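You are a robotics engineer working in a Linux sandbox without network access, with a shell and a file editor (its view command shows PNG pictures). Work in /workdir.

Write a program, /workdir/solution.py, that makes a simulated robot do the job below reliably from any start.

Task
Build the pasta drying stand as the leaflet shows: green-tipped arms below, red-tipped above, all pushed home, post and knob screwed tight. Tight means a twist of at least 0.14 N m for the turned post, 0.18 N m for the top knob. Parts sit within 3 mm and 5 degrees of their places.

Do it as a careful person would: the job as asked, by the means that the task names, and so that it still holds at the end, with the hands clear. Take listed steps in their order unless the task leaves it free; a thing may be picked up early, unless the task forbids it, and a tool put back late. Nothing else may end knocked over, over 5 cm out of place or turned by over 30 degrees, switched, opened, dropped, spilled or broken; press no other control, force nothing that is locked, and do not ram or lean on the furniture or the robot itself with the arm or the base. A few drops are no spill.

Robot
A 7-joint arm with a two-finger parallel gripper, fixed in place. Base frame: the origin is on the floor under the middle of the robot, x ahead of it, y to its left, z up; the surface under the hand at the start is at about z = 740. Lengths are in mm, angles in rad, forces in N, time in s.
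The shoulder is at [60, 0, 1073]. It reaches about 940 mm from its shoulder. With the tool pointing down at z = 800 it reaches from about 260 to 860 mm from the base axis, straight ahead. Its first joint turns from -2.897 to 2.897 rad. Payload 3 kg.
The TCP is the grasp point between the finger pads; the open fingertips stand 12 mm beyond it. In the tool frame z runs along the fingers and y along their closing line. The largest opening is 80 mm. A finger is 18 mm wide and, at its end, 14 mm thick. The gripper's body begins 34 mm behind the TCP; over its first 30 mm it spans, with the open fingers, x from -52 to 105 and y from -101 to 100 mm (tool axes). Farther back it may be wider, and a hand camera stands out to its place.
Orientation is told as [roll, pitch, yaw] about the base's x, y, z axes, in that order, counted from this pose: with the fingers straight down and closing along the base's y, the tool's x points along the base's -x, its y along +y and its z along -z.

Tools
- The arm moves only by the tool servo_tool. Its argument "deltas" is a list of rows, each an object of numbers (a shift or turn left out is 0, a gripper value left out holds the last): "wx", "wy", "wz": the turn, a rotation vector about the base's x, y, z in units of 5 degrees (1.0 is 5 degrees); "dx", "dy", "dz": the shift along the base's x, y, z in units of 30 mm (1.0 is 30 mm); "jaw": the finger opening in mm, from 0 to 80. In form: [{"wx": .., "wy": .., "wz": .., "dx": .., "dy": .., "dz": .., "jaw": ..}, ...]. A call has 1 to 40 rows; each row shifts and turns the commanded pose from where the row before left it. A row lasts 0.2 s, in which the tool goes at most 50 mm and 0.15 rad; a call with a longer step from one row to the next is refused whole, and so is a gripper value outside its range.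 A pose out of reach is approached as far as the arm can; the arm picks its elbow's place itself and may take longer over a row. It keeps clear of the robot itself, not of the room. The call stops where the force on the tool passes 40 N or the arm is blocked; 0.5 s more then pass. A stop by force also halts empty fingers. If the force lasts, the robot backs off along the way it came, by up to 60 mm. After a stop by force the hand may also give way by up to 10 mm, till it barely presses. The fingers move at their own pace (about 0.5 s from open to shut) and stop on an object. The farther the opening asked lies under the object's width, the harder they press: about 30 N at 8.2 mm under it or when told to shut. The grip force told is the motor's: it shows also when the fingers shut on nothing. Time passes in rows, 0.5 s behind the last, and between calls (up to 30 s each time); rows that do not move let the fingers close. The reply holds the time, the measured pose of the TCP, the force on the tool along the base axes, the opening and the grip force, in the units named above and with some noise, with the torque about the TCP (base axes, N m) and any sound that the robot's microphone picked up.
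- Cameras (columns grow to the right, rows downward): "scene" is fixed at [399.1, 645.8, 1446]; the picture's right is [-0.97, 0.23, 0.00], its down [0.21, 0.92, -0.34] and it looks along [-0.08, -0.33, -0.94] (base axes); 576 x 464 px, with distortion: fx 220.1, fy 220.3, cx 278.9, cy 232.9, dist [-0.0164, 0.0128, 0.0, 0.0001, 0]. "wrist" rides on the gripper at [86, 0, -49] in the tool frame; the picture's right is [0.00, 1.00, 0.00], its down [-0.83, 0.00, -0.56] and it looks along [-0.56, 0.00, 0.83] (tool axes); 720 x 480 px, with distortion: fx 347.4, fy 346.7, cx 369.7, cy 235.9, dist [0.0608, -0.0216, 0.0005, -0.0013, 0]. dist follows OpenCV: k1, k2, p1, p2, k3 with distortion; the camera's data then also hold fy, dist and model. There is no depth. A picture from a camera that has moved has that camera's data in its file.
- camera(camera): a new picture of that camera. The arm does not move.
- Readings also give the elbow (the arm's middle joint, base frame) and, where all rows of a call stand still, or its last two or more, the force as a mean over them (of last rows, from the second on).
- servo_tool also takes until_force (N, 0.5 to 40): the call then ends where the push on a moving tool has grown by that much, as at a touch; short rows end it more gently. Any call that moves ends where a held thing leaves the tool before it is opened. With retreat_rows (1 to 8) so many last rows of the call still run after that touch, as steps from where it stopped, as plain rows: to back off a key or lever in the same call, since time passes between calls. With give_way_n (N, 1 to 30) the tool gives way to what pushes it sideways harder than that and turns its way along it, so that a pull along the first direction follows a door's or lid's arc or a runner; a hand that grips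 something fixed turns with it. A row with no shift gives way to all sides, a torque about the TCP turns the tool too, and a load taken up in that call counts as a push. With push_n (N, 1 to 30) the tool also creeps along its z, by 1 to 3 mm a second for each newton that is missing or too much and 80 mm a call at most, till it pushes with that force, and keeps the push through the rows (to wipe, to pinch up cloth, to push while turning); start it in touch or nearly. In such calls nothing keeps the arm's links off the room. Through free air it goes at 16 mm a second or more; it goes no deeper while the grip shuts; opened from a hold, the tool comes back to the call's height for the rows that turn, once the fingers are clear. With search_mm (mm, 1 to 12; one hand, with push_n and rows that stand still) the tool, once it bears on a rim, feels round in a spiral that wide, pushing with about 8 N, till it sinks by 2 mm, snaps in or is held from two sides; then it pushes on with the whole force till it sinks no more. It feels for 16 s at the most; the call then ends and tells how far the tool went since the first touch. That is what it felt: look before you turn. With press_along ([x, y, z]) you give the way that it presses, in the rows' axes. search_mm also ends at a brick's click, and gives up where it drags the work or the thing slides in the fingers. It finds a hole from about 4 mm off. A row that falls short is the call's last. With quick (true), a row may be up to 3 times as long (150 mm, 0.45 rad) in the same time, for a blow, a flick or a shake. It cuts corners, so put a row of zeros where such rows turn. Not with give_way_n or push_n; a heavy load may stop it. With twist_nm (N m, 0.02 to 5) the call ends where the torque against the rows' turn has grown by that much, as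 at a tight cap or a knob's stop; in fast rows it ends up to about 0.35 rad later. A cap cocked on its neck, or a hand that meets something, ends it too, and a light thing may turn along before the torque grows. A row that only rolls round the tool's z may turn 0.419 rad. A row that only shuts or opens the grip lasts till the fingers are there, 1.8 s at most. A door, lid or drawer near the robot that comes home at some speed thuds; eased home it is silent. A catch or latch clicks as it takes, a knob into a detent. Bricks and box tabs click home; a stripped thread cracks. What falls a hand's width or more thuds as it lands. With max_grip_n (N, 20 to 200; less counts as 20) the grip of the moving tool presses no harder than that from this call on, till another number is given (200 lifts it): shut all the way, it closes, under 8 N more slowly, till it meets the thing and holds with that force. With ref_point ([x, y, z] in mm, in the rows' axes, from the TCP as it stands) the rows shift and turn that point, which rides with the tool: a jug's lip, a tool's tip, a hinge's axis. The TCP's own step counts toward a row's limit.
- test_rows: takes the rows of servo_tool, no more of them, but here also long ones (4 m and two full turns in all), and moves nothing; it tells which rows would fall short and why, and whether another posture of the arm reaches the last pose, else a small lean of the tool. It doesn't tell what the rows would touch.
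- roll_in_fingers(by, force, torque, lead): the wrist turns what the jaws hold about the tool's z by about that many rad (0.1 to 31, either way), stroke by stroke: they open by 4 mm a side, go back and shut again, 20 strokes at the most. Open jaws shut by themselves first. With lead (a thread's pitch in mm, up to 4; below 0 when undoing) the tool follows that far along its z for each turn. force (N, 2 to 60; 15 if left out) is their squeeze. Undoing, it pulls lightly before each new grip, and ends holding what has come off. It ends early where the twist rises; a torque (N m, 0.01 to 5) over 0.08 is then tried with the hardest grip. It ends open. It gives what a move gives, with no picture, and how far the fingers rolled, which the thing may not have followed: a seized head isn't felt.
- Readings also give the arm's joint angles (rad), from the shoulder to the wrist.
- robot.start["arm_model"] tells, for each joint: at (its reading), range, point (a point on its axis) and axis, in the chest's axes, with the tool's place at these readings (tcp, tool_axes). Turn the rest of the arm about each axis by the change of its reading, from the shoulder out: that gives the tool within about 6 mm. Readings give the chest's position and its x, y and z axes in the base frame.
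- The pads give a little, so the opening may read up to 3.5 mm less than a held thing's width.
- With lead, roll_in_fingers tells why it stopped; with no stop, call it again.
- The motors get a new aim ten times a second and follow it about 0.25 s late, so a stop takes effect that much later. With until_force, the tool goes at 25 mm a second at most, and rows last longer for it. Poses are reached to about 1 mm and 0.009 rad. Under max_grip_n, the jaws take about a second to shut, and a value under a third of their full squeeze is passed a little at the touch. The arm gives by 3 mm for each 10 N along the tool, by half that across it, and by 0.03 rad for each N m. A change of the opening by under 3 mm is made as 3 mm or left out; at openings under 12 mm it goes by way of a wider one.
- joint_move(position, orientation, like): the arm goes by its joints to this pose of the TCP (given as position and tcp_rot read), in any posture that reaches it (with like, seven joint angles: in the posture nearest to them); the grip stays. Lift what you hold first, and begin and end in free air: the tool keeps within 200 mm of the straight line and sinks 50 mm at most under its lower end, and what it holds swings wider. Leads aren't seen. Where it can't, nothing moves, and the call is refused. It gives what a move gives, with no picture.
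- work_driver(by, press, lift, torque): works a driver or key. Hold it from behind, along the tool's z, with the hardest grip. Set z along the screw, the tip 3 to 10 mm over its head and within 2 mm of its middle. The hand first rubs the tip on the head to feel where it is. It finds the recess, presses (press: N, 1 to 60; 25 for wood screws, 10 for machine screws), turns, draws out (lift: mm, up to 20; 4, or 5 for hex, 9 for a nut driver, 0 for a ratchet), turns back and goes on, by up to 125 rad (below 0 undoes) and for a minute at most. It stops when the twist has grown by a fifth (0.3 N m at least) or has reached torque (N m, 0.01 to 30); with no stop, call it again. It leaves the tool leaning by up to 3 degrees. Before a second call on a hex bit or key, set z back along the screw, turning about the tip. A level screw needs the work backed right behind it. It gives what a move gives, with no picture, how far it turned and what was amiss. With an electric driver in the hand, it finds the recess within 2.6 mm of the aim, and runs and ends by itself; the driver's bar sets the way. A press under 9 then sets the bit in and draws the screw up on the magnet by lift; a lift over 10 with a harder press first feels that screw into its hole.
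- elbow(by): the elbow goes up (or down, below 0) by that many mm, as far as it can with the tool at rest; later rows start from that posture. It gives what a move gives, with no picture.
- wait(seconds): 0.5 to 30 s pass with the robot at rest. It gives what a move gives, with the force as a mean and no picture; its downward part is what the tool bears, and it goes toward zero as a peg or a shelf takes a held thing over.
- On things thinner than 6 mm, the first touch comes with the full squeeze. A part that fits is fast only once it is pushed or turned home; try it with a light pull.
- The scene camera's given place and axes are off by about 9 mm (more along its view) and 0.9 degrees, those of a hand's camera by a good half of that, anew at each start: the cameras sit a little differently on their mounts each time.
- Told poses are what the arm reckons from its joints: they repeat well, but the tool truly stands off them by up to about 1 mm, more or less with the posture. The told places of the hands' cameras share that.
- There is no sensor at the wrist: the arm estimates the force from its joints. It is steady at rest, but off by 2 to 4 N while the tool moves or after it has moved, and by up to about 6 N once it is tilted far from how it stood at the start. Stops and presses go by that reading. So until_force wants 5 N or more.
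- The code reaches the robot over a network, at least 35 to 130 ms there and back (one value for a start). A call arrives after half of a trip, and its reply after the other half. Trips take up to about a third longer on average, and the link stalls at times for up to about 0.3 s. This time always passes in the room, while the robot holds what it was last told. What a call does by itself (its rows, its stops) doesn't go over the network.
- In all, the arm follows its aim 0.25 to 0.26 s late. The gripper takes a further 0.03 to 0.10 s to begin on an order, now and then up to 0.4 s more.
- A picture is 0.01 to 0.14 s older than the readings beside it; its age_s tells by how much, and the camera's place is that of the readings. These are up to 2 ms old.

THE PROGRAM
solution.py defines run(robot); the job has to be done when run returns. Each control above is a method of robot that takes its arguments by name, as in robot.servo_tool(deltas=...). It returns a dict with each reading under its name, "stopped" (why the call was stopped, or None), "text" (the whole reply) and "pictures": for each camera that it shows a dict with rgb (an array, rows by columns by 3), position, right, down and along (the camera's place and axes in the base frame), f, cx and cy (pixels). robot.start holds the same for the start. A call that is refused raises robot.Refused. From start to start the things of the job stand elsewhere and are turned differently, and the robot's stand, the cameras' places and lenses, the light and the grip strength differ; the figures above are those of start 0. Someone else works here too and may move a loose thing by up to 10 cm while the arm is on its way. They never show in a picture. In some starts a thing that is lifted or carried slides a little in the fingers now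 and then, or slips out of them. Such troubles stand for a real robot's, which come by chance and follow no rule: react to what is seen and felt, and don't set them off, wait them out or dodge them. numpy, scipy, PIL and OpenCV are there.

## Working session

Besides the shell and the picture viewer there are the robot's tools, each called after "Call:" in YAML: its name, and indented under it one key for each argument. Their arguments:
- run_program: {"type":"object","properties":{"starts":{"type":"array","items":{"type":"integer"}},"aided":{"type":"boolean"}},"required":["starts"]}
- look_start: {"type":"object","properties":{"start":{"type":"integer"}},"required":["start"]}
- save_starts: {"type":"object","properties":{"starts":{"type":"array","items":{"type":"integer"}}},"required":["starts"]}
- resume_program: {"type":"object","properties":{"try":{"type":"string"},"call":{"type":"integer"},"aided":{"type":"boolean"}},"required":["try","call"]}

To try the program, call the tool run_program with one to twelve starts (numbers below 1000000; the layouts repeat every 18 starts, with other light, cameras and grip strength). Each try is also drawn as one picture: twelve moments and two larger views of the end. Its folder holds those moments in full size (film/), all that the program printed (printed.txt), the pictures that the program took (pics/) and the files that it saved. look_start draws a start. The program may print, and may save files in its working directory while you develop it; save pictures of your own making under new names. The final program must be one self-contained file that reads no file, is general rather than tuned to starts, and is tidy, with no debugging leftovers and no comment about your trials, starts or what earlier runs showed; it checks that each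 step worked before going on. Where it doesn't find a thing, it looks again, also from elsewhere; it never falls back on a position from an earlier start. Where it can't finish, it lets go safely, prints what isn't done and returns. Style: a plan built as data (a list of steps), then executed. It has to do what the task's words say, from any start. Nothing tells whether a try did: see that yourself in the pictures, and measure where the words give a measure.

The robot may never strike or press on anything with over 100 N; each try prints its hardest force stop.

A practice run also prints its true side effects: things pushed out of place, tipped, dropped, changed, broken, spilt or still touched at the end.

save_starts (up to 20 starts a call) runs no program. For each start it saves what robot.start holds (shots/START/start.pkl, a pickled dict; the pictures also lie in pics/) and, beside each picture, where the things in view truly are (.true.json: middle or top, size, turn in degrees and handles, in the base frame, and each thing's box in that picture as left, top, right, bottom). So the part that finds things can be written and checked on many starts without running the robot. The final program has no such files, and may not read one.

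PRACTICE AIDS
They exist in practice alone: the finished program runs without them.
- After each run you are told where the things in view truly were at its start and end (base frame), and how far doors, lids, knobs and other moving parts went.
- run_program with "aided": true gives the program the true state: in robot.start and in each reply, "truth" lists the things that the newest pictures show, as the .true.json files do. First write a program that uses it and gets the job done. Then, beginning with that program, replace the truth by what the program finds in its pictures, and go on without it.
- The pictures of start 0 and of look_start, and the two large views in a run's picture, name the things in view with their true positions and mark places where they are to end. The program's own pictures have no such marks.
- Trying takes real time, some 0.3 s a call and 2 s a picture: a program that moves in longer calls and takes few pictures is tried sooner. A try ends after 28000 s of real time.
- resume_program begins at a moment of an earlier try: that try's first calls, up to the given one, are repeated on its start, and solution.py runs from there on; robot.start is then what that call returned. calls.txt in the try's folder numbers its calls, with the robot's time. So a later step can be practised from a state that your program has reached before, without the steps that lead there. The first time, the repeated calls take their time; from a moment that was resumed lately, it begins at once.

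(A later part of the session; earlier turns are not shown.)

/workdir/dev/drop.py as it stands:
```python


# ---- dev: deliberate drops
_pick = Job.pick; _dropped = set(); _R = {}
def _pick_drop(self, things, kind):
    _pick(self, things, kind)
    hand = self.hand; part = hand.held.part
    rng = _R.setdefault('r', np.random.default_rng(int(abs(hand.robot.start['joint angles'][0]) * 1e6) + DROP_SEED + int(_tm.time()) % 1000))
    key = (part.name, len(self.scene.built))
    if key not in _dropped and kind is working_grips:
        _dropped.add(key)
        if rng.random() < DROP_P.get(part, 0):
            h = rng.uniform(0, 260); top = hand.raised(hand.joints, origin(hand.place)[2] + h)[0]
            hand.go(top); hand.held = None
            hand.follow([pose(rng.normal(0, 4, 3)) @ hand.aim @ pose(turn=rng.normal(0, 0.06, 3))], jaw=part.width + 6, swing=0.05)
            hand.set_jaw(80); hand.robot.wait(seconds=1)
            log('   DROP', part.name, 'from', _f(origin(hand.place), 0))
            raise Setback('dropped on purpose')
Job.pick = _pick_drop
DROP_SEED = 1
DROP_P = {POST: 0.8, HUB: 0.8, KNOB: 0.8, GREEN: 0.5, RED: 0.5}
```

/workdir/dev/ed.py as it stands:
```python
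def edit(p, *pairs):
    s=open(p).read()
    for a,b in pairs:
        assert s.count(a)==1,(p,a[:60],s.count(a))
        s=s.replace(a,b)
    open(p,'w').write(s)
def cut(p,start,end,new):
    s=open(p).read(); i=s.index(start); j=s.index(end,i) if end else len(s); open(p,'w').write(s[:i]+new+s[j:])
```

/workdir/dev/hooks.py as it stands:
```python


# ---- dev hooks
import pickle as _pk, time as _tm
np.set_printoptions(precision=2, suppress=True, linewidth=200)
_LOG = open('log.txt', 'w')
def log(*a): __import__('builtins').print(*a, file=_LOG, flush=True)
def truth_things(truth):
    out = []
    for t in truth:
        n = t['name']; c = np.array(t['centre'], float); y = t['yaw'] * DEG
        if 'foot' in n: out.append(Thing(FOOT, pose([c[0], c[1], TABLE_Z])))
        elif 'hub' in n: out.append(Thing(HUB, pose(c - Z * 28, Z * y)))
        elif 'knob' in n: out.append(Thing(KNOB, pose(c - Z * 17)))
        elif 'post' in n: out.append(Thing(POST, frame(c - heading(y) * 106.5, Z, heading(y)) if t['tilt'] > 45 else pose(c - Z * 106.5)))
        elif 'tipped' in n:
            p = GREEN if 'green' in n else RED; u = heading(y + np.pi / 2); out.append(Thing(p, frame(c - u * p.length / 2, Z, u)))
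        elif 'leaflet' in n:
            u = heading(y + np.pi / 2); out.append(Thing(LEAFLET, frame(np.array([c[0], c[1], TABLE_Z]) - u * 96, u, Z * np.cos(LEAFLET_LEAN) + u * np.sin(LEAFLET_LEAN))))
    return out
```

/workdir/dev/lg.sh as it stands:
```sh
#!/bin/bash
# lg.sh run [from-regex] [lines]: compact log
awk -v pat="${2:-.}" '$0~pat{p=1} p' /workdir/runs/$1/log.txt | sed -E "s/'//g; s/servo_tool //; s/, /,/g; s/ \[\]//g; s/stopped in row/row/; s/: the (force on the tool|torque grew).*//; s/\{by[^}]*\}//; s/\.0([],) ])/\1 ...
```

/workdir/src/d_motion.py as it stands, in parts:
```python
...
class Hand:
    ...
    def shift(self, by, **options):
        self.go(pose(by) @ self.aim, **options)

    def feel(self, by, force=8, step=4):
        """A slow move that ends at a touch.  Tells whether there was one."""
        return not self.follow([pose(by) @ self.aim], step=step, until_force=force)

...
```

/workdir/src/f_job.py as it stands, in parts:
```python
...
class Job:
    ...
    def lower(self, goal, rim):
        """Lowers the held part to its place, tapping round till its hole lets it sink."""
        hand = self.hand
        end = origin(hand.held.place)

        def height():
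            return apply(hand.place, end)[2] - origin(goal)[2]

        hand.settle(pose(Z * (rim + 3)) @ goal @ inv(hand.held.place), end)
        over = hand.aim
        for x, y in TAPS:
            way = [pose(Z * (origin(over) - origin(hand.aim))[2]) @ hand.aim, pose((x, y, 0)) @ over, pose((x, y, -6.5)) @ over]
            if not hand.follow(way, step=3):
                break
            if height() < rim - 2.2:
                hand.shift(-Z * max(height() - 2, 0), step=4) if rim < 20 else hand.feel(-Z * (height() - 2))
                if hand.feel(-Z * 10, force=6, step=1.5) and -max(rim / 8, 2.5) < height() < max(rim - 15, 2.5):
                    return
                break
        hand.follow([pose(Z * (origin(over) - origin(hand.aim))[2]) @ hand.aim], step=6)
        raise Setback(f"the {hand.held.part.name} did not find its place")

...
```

```bash
cd /workdir && cat > dev/x.py <<'E'
exec(open('/workdir/dev/ed.py').read())
edit('src/f_job.py',("""                hand.shift(-Z * max(height() - 2, 0), step=4) if rim < 20 else hand.feel(-Z * (height() - 2))
                if hand.feel(-Z * 10, force=6, step=1.5) and -max(rim / 8, 2.5) < height() < max(rim - 15, 2.5):
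                    return
""","""                (hand.shift if rim < 20 else hand.feel)(-Z * max(height() - 2, 0), step=4)
                touched = hand.feel(-Z * (max(height(), 2) + 8), force=6, step=1.5)
                if touched and -max(rim / 8, 2.5) < height() < max(rim - 15, 2.5):
                    return
"""))
E
python dev/x.py; sed -i 's/^DROP_P = .*/DROP_P = {POST: 0.8, HUB: 0.9, KNOB: 0.9, GREEN: 0.4, RED: 0.5}/' dev/drop.py; dev/build.sh dev/hooks.py dev/trace.py dev/drop.py && cp -r src bak/src_038
cat > dev/dl.sh <<'E'
#!/bin/bash
# dl.sh run: setbacks other than deliberate, with context
for d in /workdir/runs/$1_start*; do echo "-- $(basename $d) drops $(grep -c DROP $d/log.txt)"; /workdir/dev/lg.sh $(basename $d) . 5000 | grep -v "survey:\|sweep\|inspect\| stand [13]\|on purpose" | grep -B${2:-3} '^!! #[0-9]* Setback' | sed -E 's/ tilt/ t/; s/F \[.*gap/gap/; s/Setback in [^:]*://' | cut -c1-130 | head -${3:-24}; done
E
chmod +x dev/dl.sh
```

```text
(no output)
```

Call:
run_program:
  starts: [14,3,7,9]
  aided: true

```text
start 14: the program ran to its end; ended at 1220 s after 645 calls; force stops 0; side effects: pasta long on the floor; picture: runs/038_start14/film.png
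truly, at the start (base frame, mm): marble foot middle [270.0, 331.0, 758.0], turned -144.0 degrees; arm hub middle [513.0, 407.0, 768.0], turned 26.0 degrees; long green-tipped arm middle [51.0, 748.0, 764.0], turned -45.0 degrees; long green-tipped arm middle [80.0, 718.0, 764.0], turned -45.0 degrees; long green-tipped arm middle [110.0, 689.0, 764.0], turned -45.0 degrees; long green-tipped arm middle [140.0, 659.0, 764.0], turned -45.0 degrees; short red-tipped arm middle [518.0, 282.0, 764.0], turned -45.0 degrees; short red-tipped arm middle [547.0, 252.0, 764.0], turned -45.0 degrees; short red-tipped arm middle [577.0, 222.0, 764.0], turned -45.0 degrees; short red-tipped arm middle [607.0, 192.0, 764.0], turned -45.0 degrees; turned post middle [436.0, 530.0, 758.0], turned -1.0 degrees; top knob middle [282.0, 601.0, 757.0], turned -110.0 degrees
truly, at the end (base frame, mm): marble foot middle [257.0, 408.0, 758.0], turned -162.0 degrees; arm hub middle [257.0, 408.0, 935.0], turned 28.0 degrees; long green-tipped arm middle [174.0, 366.0, 923.0], turned 117.0 degrees; long green-tipped arm middle [339.0, 450.0, 921.0], turned -63.0 degrees; long green-tipped arm middle [299.0, 325.0, 922.0], turned -154.0 degrees; short red-tipped arm middle [518.0, 282.0, 764.0], turned -45.0 degrees; short red-tipped arm middle [547.0, 252.0, 764.0], turned -45.0 degrees; short red-tipped arm middle [577.0, 222.0, 764.0], turned -45.0 degrees; short red-tipped arm middle [607.0, 192.0, 764.0], turned -45.0 degrees; turned post middle [257.0, 408.0, 869.0], turned 52.0 degrees; top knob middle [257.0, 408.0, 980.0], turned -160.0 degrees
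Setback in 'stand the post on the foot's stud': dropped on purpose
Setback in 'slide the hub onto the pin': dropped on purpose
Setback in 'set the knob on the pin': dropped on purpose
Setback in 'push green-tipped arm 2 home': dropped on purpose
Setback in 'push green-tipped arm 4 home': dropped on purpose
Setback in 'push green-tipped arm 4 home': no green-tipped arm is to be seen
Setback in 'push green-tipped arm 4 home': no green-tipped arm is to be seen
Setback in 'push green-tipped arm 4 home': no green-tipped arm is to be seen
Setback in 'push green-tipped arm 4 home': no green-tipped arm is to be seen
Setback in 'push green-tipped arm 4 home': no green-tipped arm is to be seen
Setback in 'push green-tipped arm 4 home': no green-tipped arm is to be seen
Not done: push green-tipped arm 4 home; push red-tipped arm 1 home; push red-tipped arm 2 home; push red-tipped arm 3 home; push red-tipped arm 4 home; check that the post and the knob are still tight; check that all the arms are still home

start 3: the program ran to its end; ended at 694 s after 400 calls; force stops 1, the hardest at 40 N; side effects: none; picture: runs/038_start3/film.png
truly, at the start (base frame, mm): marble foot middle [236.0, 553.0, 758.0], turned -33.0 degrees; arm hub middle [479.0, 428.0, 768.0], turned 169.0 degrees; long green-tipped arm middle [121.0, 819.0, 764.0], turned -45.0 degrees; long green-tipped arm middle [151.0, 789.0, 764.0], turned -45.0 degrees; long green-tipped arm middle [181.0, 759.0, 764.0], turned -45.0 degrees; long green-tipped arm middle [211.0, 730.0, 764.0], turned -45.0 degrees; short red-tipped arm middle [588.0, 352.0, 764.0], turned -45.0 degrees; short red-tipped arm middle [618.0, 323.0, 764.0], turned -45.0 degrees; short red-tipped arm middle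 [648.0, 293.0, 764.0], turned -45.0 degrees; short red-tipped arm middle [677.0, 263.0, 764.0], turned -45.0 degrees; turned post middle [416.0, 662.0, 758.0], turned -85.0 degrees; top knob middle [364.0, 365.0, 757.0], turned 55.0 degrees
truly, at the end (base frame, mm): marble foot middle [233.0, 549.0, 758.0], turned -38.0 degrees; arm hub middle [331.0, 455.0, 769.0], turned 167.0 degrees; long green-tipped arm middle [121.0, 819.0, 764.0], turned -45.0 degrees; long green-tipped arm middle [151.0, 789.0, 764.0], turned -45.0 degrees; long green-tipped arm middle [181.0, 759.0, 764.0], turned -45.0 degrees; long green-tipped arm middle [211.0, 730.0, 764.0], turned -45.0 degrees; short red-tipped arm middle [588.0, 352.0, 764.0], turned -45.0 degrees; short red-tipped arm middle [618.0, 323.0, 764.0], turned -45.0 degrees; short red-tipped arm middle [648.0, 293.0, 764.0], turned -45.0 degrees; short red-tipped arm middle [677.0, 263.0, 764.0], turned -45.0 degrees; turned post middle [233.0, 549.0, 869.0], turned 155.0 degrees; top knob middle [364.0, 365.0, 757.0], turned 55.0 degrees
Setback in 'stand the post on the foot's stud': dropped on purpose
Setback in 'slide the hub onto the pin': dropped on purpose
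Setback in 'slide the hub onto the pin': the hub is not where it was
Setback in 'slide the hub onto the pin': the fingers closed to 60 mm on a thing 58 mm wide
Setback in 'slide the hub onto the pin': the fingers closed to 60 mm on a thing 58 mm wide
Setback in 'slide the hub onto the pin': the fingers closed to 60 mm on a thing 58 mm wide
Setback in 'slide the hub onto the pin': the fingers closed to 60 mm on a thing 58 mm wide
Setback in 'slide the hub onto the pin': the fingers closed to 60 mm on a thing 58 mm wide
Not done: slide the hub onto the pin; set the knob on the pin; screw the knob down; tighten the knob; make room round the stand; push green-tipped arm 1 home; push green-tipped arm 2 home; push green-tipped arm 3 home; push green-tipped arm 4 home; push red-tipped arm 1 home; push red-tipped arm 2 home; push red-tipped arm 3 home; push red-tipped arm 4 home; check that the post and the knob are still tight; check that all the arms are still home

start 7: the program ran to its end; ended at 1500 s after 853 calls; force stops 0; side effects: none; picture: runs/038_start7/film.png
truly, at the start (base frame, mm): marble foot middle [213.0, 412.0, 758.0], turned -61.0 degrees; arm hub middle [329.0, 552.0, 768.0], turned 21.0 degrees; long green-tipped arm middle [-20.0, 819.0, 764.0], turned -45.0 degrees; long green-tipped arm middle [10.0, 789.0, 764.0], turned -45.0 degrees; long green-tipped arm middle [39.0, 759.0, 764.0], turned -45.0 degrees; long green-tipped arm middle [69.0, 730.0, 764.0], turned -45.0 degrees; short red-tipped arm middle [447.0, 352.0, 764.0], turned -45.0 degrees; short red-tipped arm middle [477.0, 323.0, 764.0], turned -45.0 degrees; short red-tipped arm middle [506.0, 293.0, 764.0], turned -45.0 degrees; short red-tipped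 arm middle [536.0, 263.0, 764.0], turned -45.0 degrees; turned post middle [182.0, 712.0, 758.0], turned 67.0 degrees; top knob middle [283.0, 620.0, 757.0], turned 157.0 degrees; leaflet middle [432.0, 786.0, 873.0], turned -44.0 degrees
truly, at the end (base frame, mm): marble foot middle [171.0, 446.0, 758.0], turned -71.0 degrees; arm hub middle [171.0, 447.0, 935.0], turned 0.0 degrees; long green-tipped arm middle [78.0, 447.0, 921.0], turned 90.0 degrees; long green-tipped arm middle [264.0, 446.0, 918.0], turned 88.0 degrees; long green-tipped arm middle [170.0, 354.0, 920.0], turned 179.0 degrees; long green-tipped arm middle [171.0, 539.0, 918.0], turned 0.0 degrees; short red-tipped arm middle [119.0, 497.0, 943.0], turned 47.0 degrees; short red-tipped arm middle [120.0, 395.0, 943.0], turned 135.0 degrees; short red-tipped arm middle [223.0, 497.0, 943.0], turned -46.0 degrees; short red-tipped arm middle [222.0, 395.0, 943.0], turned -136.0 degrees; turned post middle [171.0, 446.0, 869.0], turned 96.0 degrees; top knob middle [171.0, 446.0, 980.0], turned -60.0 degrees
Setback in 'stand the post on the foot's stud': dropped on purpose
Setback in 'set the knob on the pin': dropped on purpose
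Setback in 'push green-tipped arm 1 home': dropped on purpose
Setback in 'push green-tipped arm 2 home': dropped on purpose
Setback in 'push green-tipped arm 4 home': the hand cannot get at a green-tipped arm
Setback in 'push green-tipped arm 4 home': dropped on purpose
Setback in 'push red-tipped arm 1 home': dropped on purpose
The stand is built.

start 9: the program ran to its end; ended at 1407 s after 767 calls; force stops 0; side effects: none; picture: runs/038_start9/film.png
truly, at the start (base frame, mm): marble foot middle [325.0, 458.0, 758.0], turned 136.0 degrees; arm hub middle [578.0, 557.0, 768.0], turned -74.0 degrees; long green-tipped arm middle [157.0, 784.0, 764.0], turned -45.0 degrees; long green-tipped arm middle [187.0, 754.0, 764.0], turned -45.0 degrees; long green-tipped arm middle [216.0, 724.0, 764.0], turned -45.0 degrees; long green-tipped arm middle [246.0, 694.0, 764.0], turned -45.0 degrees; short red-tipped arm middle [624.0, 317.0, 764.0], turned -45.0 degrees; short red-tipped arm middle [653.0, 287.0, 764.0], turned -45.0 degrees; short red-tipped arm middle [683.0, 258.0, 764.0], turned -45.0 degrees; short red-tipped arm middle [713.0, 228.0, 764.0], turned -45.0 degrees; turned post middle [437.0, 635.0, 758.0], turned -10.0 degrees; top knob middle [514.0, 312.0, 757.0], turned -138.0 degrees
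truly, at the end (base frame, mm): marble foot middle [326.0, 461.0, 758.0], turned 133.0 degrees; arm hub middle [326.0, 461.0, 935.0], turned 178.0 degrees; long green-tipped arm middle [330.0, 553.0, 921.0], turned -3.0 degrees; long green-tipped arm middle [233.0, 464.0, 921.0], turned 88.0 degrees; long green-tipped arm middle [419.0, 456.0, 921.0], turned -93.0 degrees; long green-tipped arm middle [321.0, 368.0, 921.0], turned 177.0 degrees; short red-tipped arm middle [375.0, 407.0, 943.0], turned 41.0 degrees; short red-tipped arm middle [277.0, 515.0, 943.0], turned 42.0 degrees; short red-tipped arm middle [272.0, 412.0, 943.0], turned 132.0 degrees; short red-tipped arm middle [380.0, 509.0, 943.0], turned -48.0 degrees; turned post middle [326.0, 461.0, 869.0], turned 127.0 degrees; top knob middle [326.0, 461.0, 980.0], turned 134.0 degrees
Setback in 'stand the post on the foot's stud': dropped on purpose
Setback in 'slide the hub onto the pin': dropped on purpose
Setback in 'slide the hub onto the pin': there is no room for the hand
Setback in 'set the knob on the pin': dropped on purpose
Setback in 'push red-tipped arm 1 home': dropped on purpose
Setback in 'push red-tipped arm 4 home': the hand cannot get at a red-tipped arm
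The stand is built.
```

```bash
cd /workdir; dev/lg.sh 038_start3 'DROP hub' 40 | grep -v "survey:\|sweep\|inspect\| stand [13]" | cut -c1-140 | head -18; dev/lg.sh 038_start14 . 5000 | grep -E "DROP|examine"| cut -c1-120; dev/lg.sh 038_start9 'DROP hub' 14 | grep -v "survey:\|sweep\|inspect\| stand [13]" | cut -c1-140; grep -h -A1 DROP runs/038_start[79]/log.txt | grep DROP | tr '\n' ' '
```

```text
 DROP hub from [478,425,848]
!! #157 Setback in slide the hub onto the pin:dropped on purpose
 REFUSED #173 joint_move it found no way there; nothing moved [0.63,-0.66,0.56,2.84,0.42,0.92,1.12] [-0.06,-1.52,1.11,2.84,1.11,1.65,-0.03] 
 REFUSED #174 joint_move it found no way there; nothing moved [0.63,-0.66,0.56,2.84,0.42,0.92,1.12] [0.28,-1.09,0.84,2.84,0.76,1.29,0.55] [1
 REFUSED #176 joint_move it found no way there; nothing moved [0.47,-0.87,0.69,2.84,0.58,1.1,0.84] [0.28,-1.09,0.84,2.84,0.76,1.29,0.55] [18
 REFUSED #178 joint_move it found no way there; nothing moved [0.39,-0.97,0.75,2.84,0.66,1.18,0.7] [0.28,-1.09,0.84,2.84,0.76,1.29,0.55] [18
 REFUSED #180 joint_move it found no way there; nothing moved [0.34,-1.03,0.79,2.84,0.71,1.24,0.62] [0.28,-1.09,0.84,2.84,0.76,1.29,0.55] [1
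 REFUSED #182 joint_move it found no way there; nothing moved [0.35,-1.03,0.78,2.85,0.71,1.24,0.6] [-0.06,-1.52,1.11,2.84,1.11,1.65,-0.03] [
 REFUSED #183 joint_move it found no way there; nothing moved [0.35,-1.03,0.78,2.85,0.71,1.24,0.6] [0.11,-1.3,0.97,2.84,0.94,1.47,0.26] [184
 REFUSED #184 joint_move it found no way there; nothing moved [0.35,-1.03,0.78,2.85,0.71,1.24,0.6] [0.2,-1.19,0.9,2.84,0.85,1.38,0.4] [183,2
 REFUSED #185 joint_move it found no way there; nothing moved [0.35,-1.03,0.78,2.85,0.71,1.24,0.6] [0.23,-1.16,0.88,2.84,0.82,1.35,0.45] [18
 REFUSED #187 joint_move it found no way there; nothing moved [0.36,-1.03,0.77,2.86,0.7,1.23,0.56] [0.2,-1.19,0.9,2.84,0.85,1.38,0.4] [183,2
 REFUSED #189 joint_move it found no way there; nothing moved [0.37,-1.03,0.77,2.86,0.7,1.23,0.54] [0.11,-1.3,0.97,2.84,0.94,1.47,0.26] [184
 REFUSED #190 joint_move it found no way there; nothing moved [0.37,-1.03,0.77,2.86,0.7,1.23,0.54] [0.14,-1.27,0.95,2.84,0.91,1.44,0.31] [18
 REFUSED #192 joint_move it found no way there; nothing moved [0.38,-1.03,0.77,2.87,0.69,1.21,0.5] [0.11,-1.3,0.97,2.84,0.94,1.47,0.26] [184
 REFUSED #194 joint_move it found no way there; nothing moved [0.39,-1.02,0.77,2.88,0.69,1.2,0.48] [-0.06,-1.52,1.11,2.84,1.11,1.65,-0.03] [
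 REFUSED #195 joint_move it found no way there; nothing moved [0.39,-1.02,0.77,2.88,0.69,1.2,0.48] [0.02,-1.41,1.04,2.84,1.02,1.56,0.12] [18
 REFUSED #196 joint_move it found no way there; nothing moved [0.39,-1.02,0.77,2.88,0.69,1.2,0.48] [0.05,-1.37,1.02,2.84,1,1.53,0.16] [186,2
 DROP post from [428,536,961]
 examine #63 post {st:0.63,wo:0.91} [435.7,532.8,758] err [0.7,1.8,0] yaw 90.4 tilt 90.0/90
 DROP hub from [508,404,949]
 examine #187 hub {da:0.9} [512.7,409.4,768] err [0.7,1.4,0] yaw 0.3 tilt 0.0/0
 DROP knob from [281,600,879]
 examine #254 knob {wo:1.0} [303.7,710.4,757] err [-1.3,1.4,0] tilt 0.0/0
 DROP green from [103,679,915]
 examine #438 green {wo:0.97,gr:0.75} [117.7,690.7,764.7] err [-1.3,0.7,-1.3] yaw -4.7 tilt 94.3/94
 DROP green from [50,682,961]
 DROP hub from [573,557,849]
!! #159 Setback in slide the hub onto the pin:dropped on purpose
 examine #180 hub {da:0.8} [615.3,610,769] err [0.3,-0,0] yaw 39 tilt 90.0/90
 hover #181 hub [-32.9,-0,-10] lean [0.32,0.39,-0.87] open 80 cost 49
 locate #182 hub {da:0.73} moved [0.7,0.8,0] err [1,0.8,0] yaw 39 tilt 90.0/90
!! #193 Setback in slide the hub onto the pin:there is no room for the hand
 #196 {until_force:8} p [620.6,414.1,776.8] F [0.9,0.9,-1.6] T [-0.06,-0.12,0] gap 58.1 row 6
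 laid #198 [616.1,410.9,769.1]
   DROP post from [172.0, 679.0, 1025.0]    DROP knob from [287.0, 616.0, 931.0]    DROP green-tipped arm from [74.0, 680.0, 888.0]    DROP green-tipped arm from [16.0, 710.0, 913.0]    DROP green-tipped arm from [-75.0, 648.0, 1059.0]    DROP red-tipped arm from [464.0, 362.0, 1029.0]    DROP post from [409.0, 589.0, 998.0]    DROP hub from [573.0, 557.0, 849.0]    DROP knob from [518.0, 315.0, 1007.0]    DROP red-tipped arm from [633.0, 326.0, 968.0] 
```

```bash
cd /workdir && ls && wc -l src/* && cat dev/build.sh
```

```text
__pycache__
bak
dev
pics
runs
shots
solution.py
src
start0
   96 src/a_base.py
  118 src/b_parts.py
  354 src/c_vision.py
  304 src/d_motion.py
  256 src/e_scene.py
  508 src/f_job.py
 1636 total
#!/bin/bash
# build.sh [extra dev files]: solution.py = src + extras
cd /workdir; cat src/*.py "$@" > solution.py; python3 -m py_compile solution.py
```

```bash
cd /workdir && cat src/a_base.py src/b_parts.py
```

```text
"""Builds the pasta drying stand: post, hub, knob, four green-tipped and four red-tipped arms.

Lengths are in mm, angles in rad.  A pose is a 4 x 4 matrix, in the base frame unless said
otherwise.  A part's frame has its origin at its lower (or plain) end and its z along its axis.
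"""
import itertools
import re
import warnings
from contextlib import contextmanager, suppress
from dataclasses import dataclass

import cv2
import numpy as np
from numpy.linalg import inv, norm
from scipy.spatial import ConvexHull
from scipy.spatial.transform import Rotation


class Setback(Exception):
    """A step did not work out, and may be tried again."""


class NoRoom(Setback):
    """The arm cannot get to a place."""


# ---------------------------------------------------------------------------------- geometry

X, Y, Z = np.eye(3)
DEG = np.pi / 180


def unit(v):
    return np.asarray(v, float) / norm(v, axis=-1, keepdims=True)


def heading(angle):
    return np.array([np.cos(angle), np.sin(angle), 0.0])


def bearing(v):
    return np.arctan2(v[1], v[0])


def wrap(angle, period=2 * np.pi):
    return (angle + period / 2) % period - period / 2


def pose(position=(0, 0, 0), turn=(0, 0, 0)):
    result = np.eye(4)
    result[:3, :3] = cv2.Rodrigues(np.array(turn, float))[0]
    result[:3, 3] = position
    return result


def frame(position, x, z):
    """The pose whose z axis is z and whose x axis is as near to x as that allows."""
    z = unit(z)
    y = unit(np.cross(z, x))
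    result = pose(position)
    result[:3, :3] = np.column_stack([np.cross(y, z), y, z])
    return result


def origin(place):
    return place[:3, 3]


def axis(place, index=2):
    return place[:3, index]


def apply(place, points):
    return np.asarray(points, float) @ place[:3, :3].T + place[:3, 3]


def about(point, turn):
    """The motion that turns things about a point."""
    return pose(point) @ pose(turn=turn) @ pose(-np.asarray(point, float))


def difference(start, end):
    """The shift and the turn that lead from one pose to another."""
    return origin(end) - origin(start), Rotation.from_matrix(end[:3, :3] @ start[:3, :3].T).as_rotvec()


def between(start, end, count):
    """So many poses in even steps from start (left out) to end."""
    shift, turn = difference(start, end)
    return [pose(shift * s) @ about(origin(start), turn * s) @ start for s in np.arange(1, count + 1) / count]


def grid(*values):
    return np.array(list(itertools.product(*values)), float)


# ------------------------------------------------------------------------------------- parts

TABLE_Z = 740.0
TABLE_COLOUR = np.array([0.81, 1.0, 1.15])      # red, green and blue under white light
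FOOT_TOP, STUD_TOP = 22.0, 36.0                 # heights over the table
POST_WOOD, POST_LENGTH = 145.0, 213.0
HUB_HEIGHT, HUB_FLAT, HOLE_BOTTOM = 56.0, 29.0, 8.0
HOLE_HEIGHTS = 14.0, 38.0
RACK_HEIGHT = 24.0                              # of an arm's axis over the table
TIP_LENGTH = 29.5


class Piece:
    """A convex body of one material; without one, its outline is not looked for."""

    def __init__(self, material, points, is_round=False):
        self.material, self.points, self.is_round = material, points, is_round
        self.planes = np.unique(ConvexHull(points).equations.round(5), axis=0)
        self.low, self.high = points.min(axis=0), points.max(axis=0)

    def distance(self, points):
        """How far the points are from the box or cylinder round the piece."""
        offset, half = np.abs(points - (self.low + self.high) / 2), (self.high - self.low) / 2
        if self.is_round:
            offset, half = np.stack([norm(offset[..., :2], axis=-1), offset[..., 2]], axis=-1), half[1:]
        outside = offset - half
        return norm(np.maximum(outside, 0), axis=-1) + np.minimum(outside.max(axis=-1), 0)

    def entry(self, eye, points):
        """Where the rays from the eye enter the piece: 1 is at their points, inf is a miss."""
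        height = self.planes[:, :3] @ eye + self.planes[:, 3]
        slope = (points - eye) @ self.planes[:, :3].T
        reach = -height / np.where(np.abs(slope) < 1e-9, 1e-9, slope)
        near = np.where(slope <= -1e-9, reach, 0).max(axis=1)
        far = np.where(slope > -1e-9, reach, np.inf).min(axis=1)
        return np.where(near < far, near, np.inf)


def turned(material, profile, sides=36, phase=0.0):
    """A body round the z axis, from (radius, height) pairs."""
    angles = phase + np.arange(sides) * 2 * np.pi / sides
    return Piece(material, np.array([r * heading(a) + z * Z for r, z in profile for a in angles]), True)


@dataclass(eq=False)
class Part:
    name: str
    pieces: list
    width: float = 0.0      # where the fingers hold it

    @property
    def length(self):
        return max(piece.high[2] for piece in self.pieces)


@dataclass(eq=False)
class Thing:
    part: Part
    place: np.ndarray

    def moved(self, motion):
        return Thing(self.part, motion @ self.place)

    @property
    def middle(self):
        return apply(self.place, Z * self.part.length / 2)

    @property
    def lying(self):
        return abs(axis(self.place)[2]) < 0.7

    def offset(self, place):
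        """How far the thing's ends are from where they would be in another place."""
        ends = np.outer((0, self.part.length), Z)
        return norm(apply(place, ends) - apply(self.place, ends), axis=1).max()

    def distance(self, points):
        local = apply(inv(self.place), points)
        return np.min([piece.distance(local) for piece in self.part.pieces], axis=0)


def tipped_arm(colour, length):
    wood = turned("wood", [(3.9, 0), (5.9, 3), (5.9, length - TIP_LENGTH)])
    tip = turned(colour, [(5.9, length - TIP_LENGTH), (5.9, length - 3), (3.9, length)])
    return Part(f"{colour}-tipped arm", [wood, tip], 12)


CORNER = 1 / np.cos(np.pi / 8)
FOOT = Part("foot", [turned("bright", [(80, 18), (76, FOOT_TOP)], 96), turned(None, [(79, 0), (79, 17)], 24)])
POST = Part("post", [turned("wood", [(17.8, 0), (17.8, 8), (13.9, 13)]),
                     turned("wood", [(13.9, 13), (13.9, POST_WOOD - 13)]),
                     turned("wood", [(13.9, POST_WOOD - 13), (17.8, POST_WOOD - 6), (17.8, POST_WOOD)]),
                     turned("steel", [(4.9, POST_WOOD), (4.9, POST_LENGTH - 13)]),
                     turned("steel", [(3.8, POST_LENGTH - 13), (3.8, POST_LENGTH)])], 28)
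HUB = Part("hub", [turned("dark", [(HUB_FLAT * CORNER, 0), (HUB_FLAT * CORNER, 48), (18 * CORNER, HUB_HEIGHT)],
                          8, np.pi / 8)], 58)
KNOB = Part("knob", [turned("wood", [(12, 0), (12, 5)]),
                     turned("wood", [(12, 5), (14.8, 8), (16, 11), (16, 22), (14.6, 26), (10, 32), (3, 34)])], 32)
GREEN, RED = tipped_arm("green", 170), tipped_arm("red", 130)
LEAFLET_LEAN = 28 * DEG
LEAFLET = Part("leaflet", [Piece("paper", grid((0, 1), (-210, 210), (0, 297)))])
RACK = Part("rack", [Piece("dark", grid(xs, (-79, 79), zs))
                     for xs, zs in (((-45, 45), (0, 8)), ((-40, -30), (8, 23)), ((30, 40), (8, 23)))])

# The places of the parts in the stand, whose frame is the foot's with x along a low hole.
HUB_BASE = FOOT_TOP + POST_WOOD
SEAT = {FOOT: pose(), POST: pose(Z * FOOT_TOP), HUB: pose(Z * HUB_BASE), KNOB: pose(Z * (HUB_BASE + HUB_HEIGHT))}
HOLES = {part: [frame(heading(a) * HOLE_BOTTOM + Z * (HUB_BASE + height), Z, heading(a))
                for a in first + np.arange(4) * np.pi / 2]
         for part, height, first in zip((GREEN, RED), HOLE_HEIGHTS, (0, np.pi / 4))}


def fingers(gap):
    """The two fingers, in the tool's frame."""
    outline = [(x, y, z) for x in (-10, 10) for y, z in ((0, 13), (15, 13), (17, -8), (32, -36), (0, -36))]
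    return Part("fingers", [Piece("finger", (outline + Y * gap / 2) * (1, side, 1)) for side in (-1, 1)])
```

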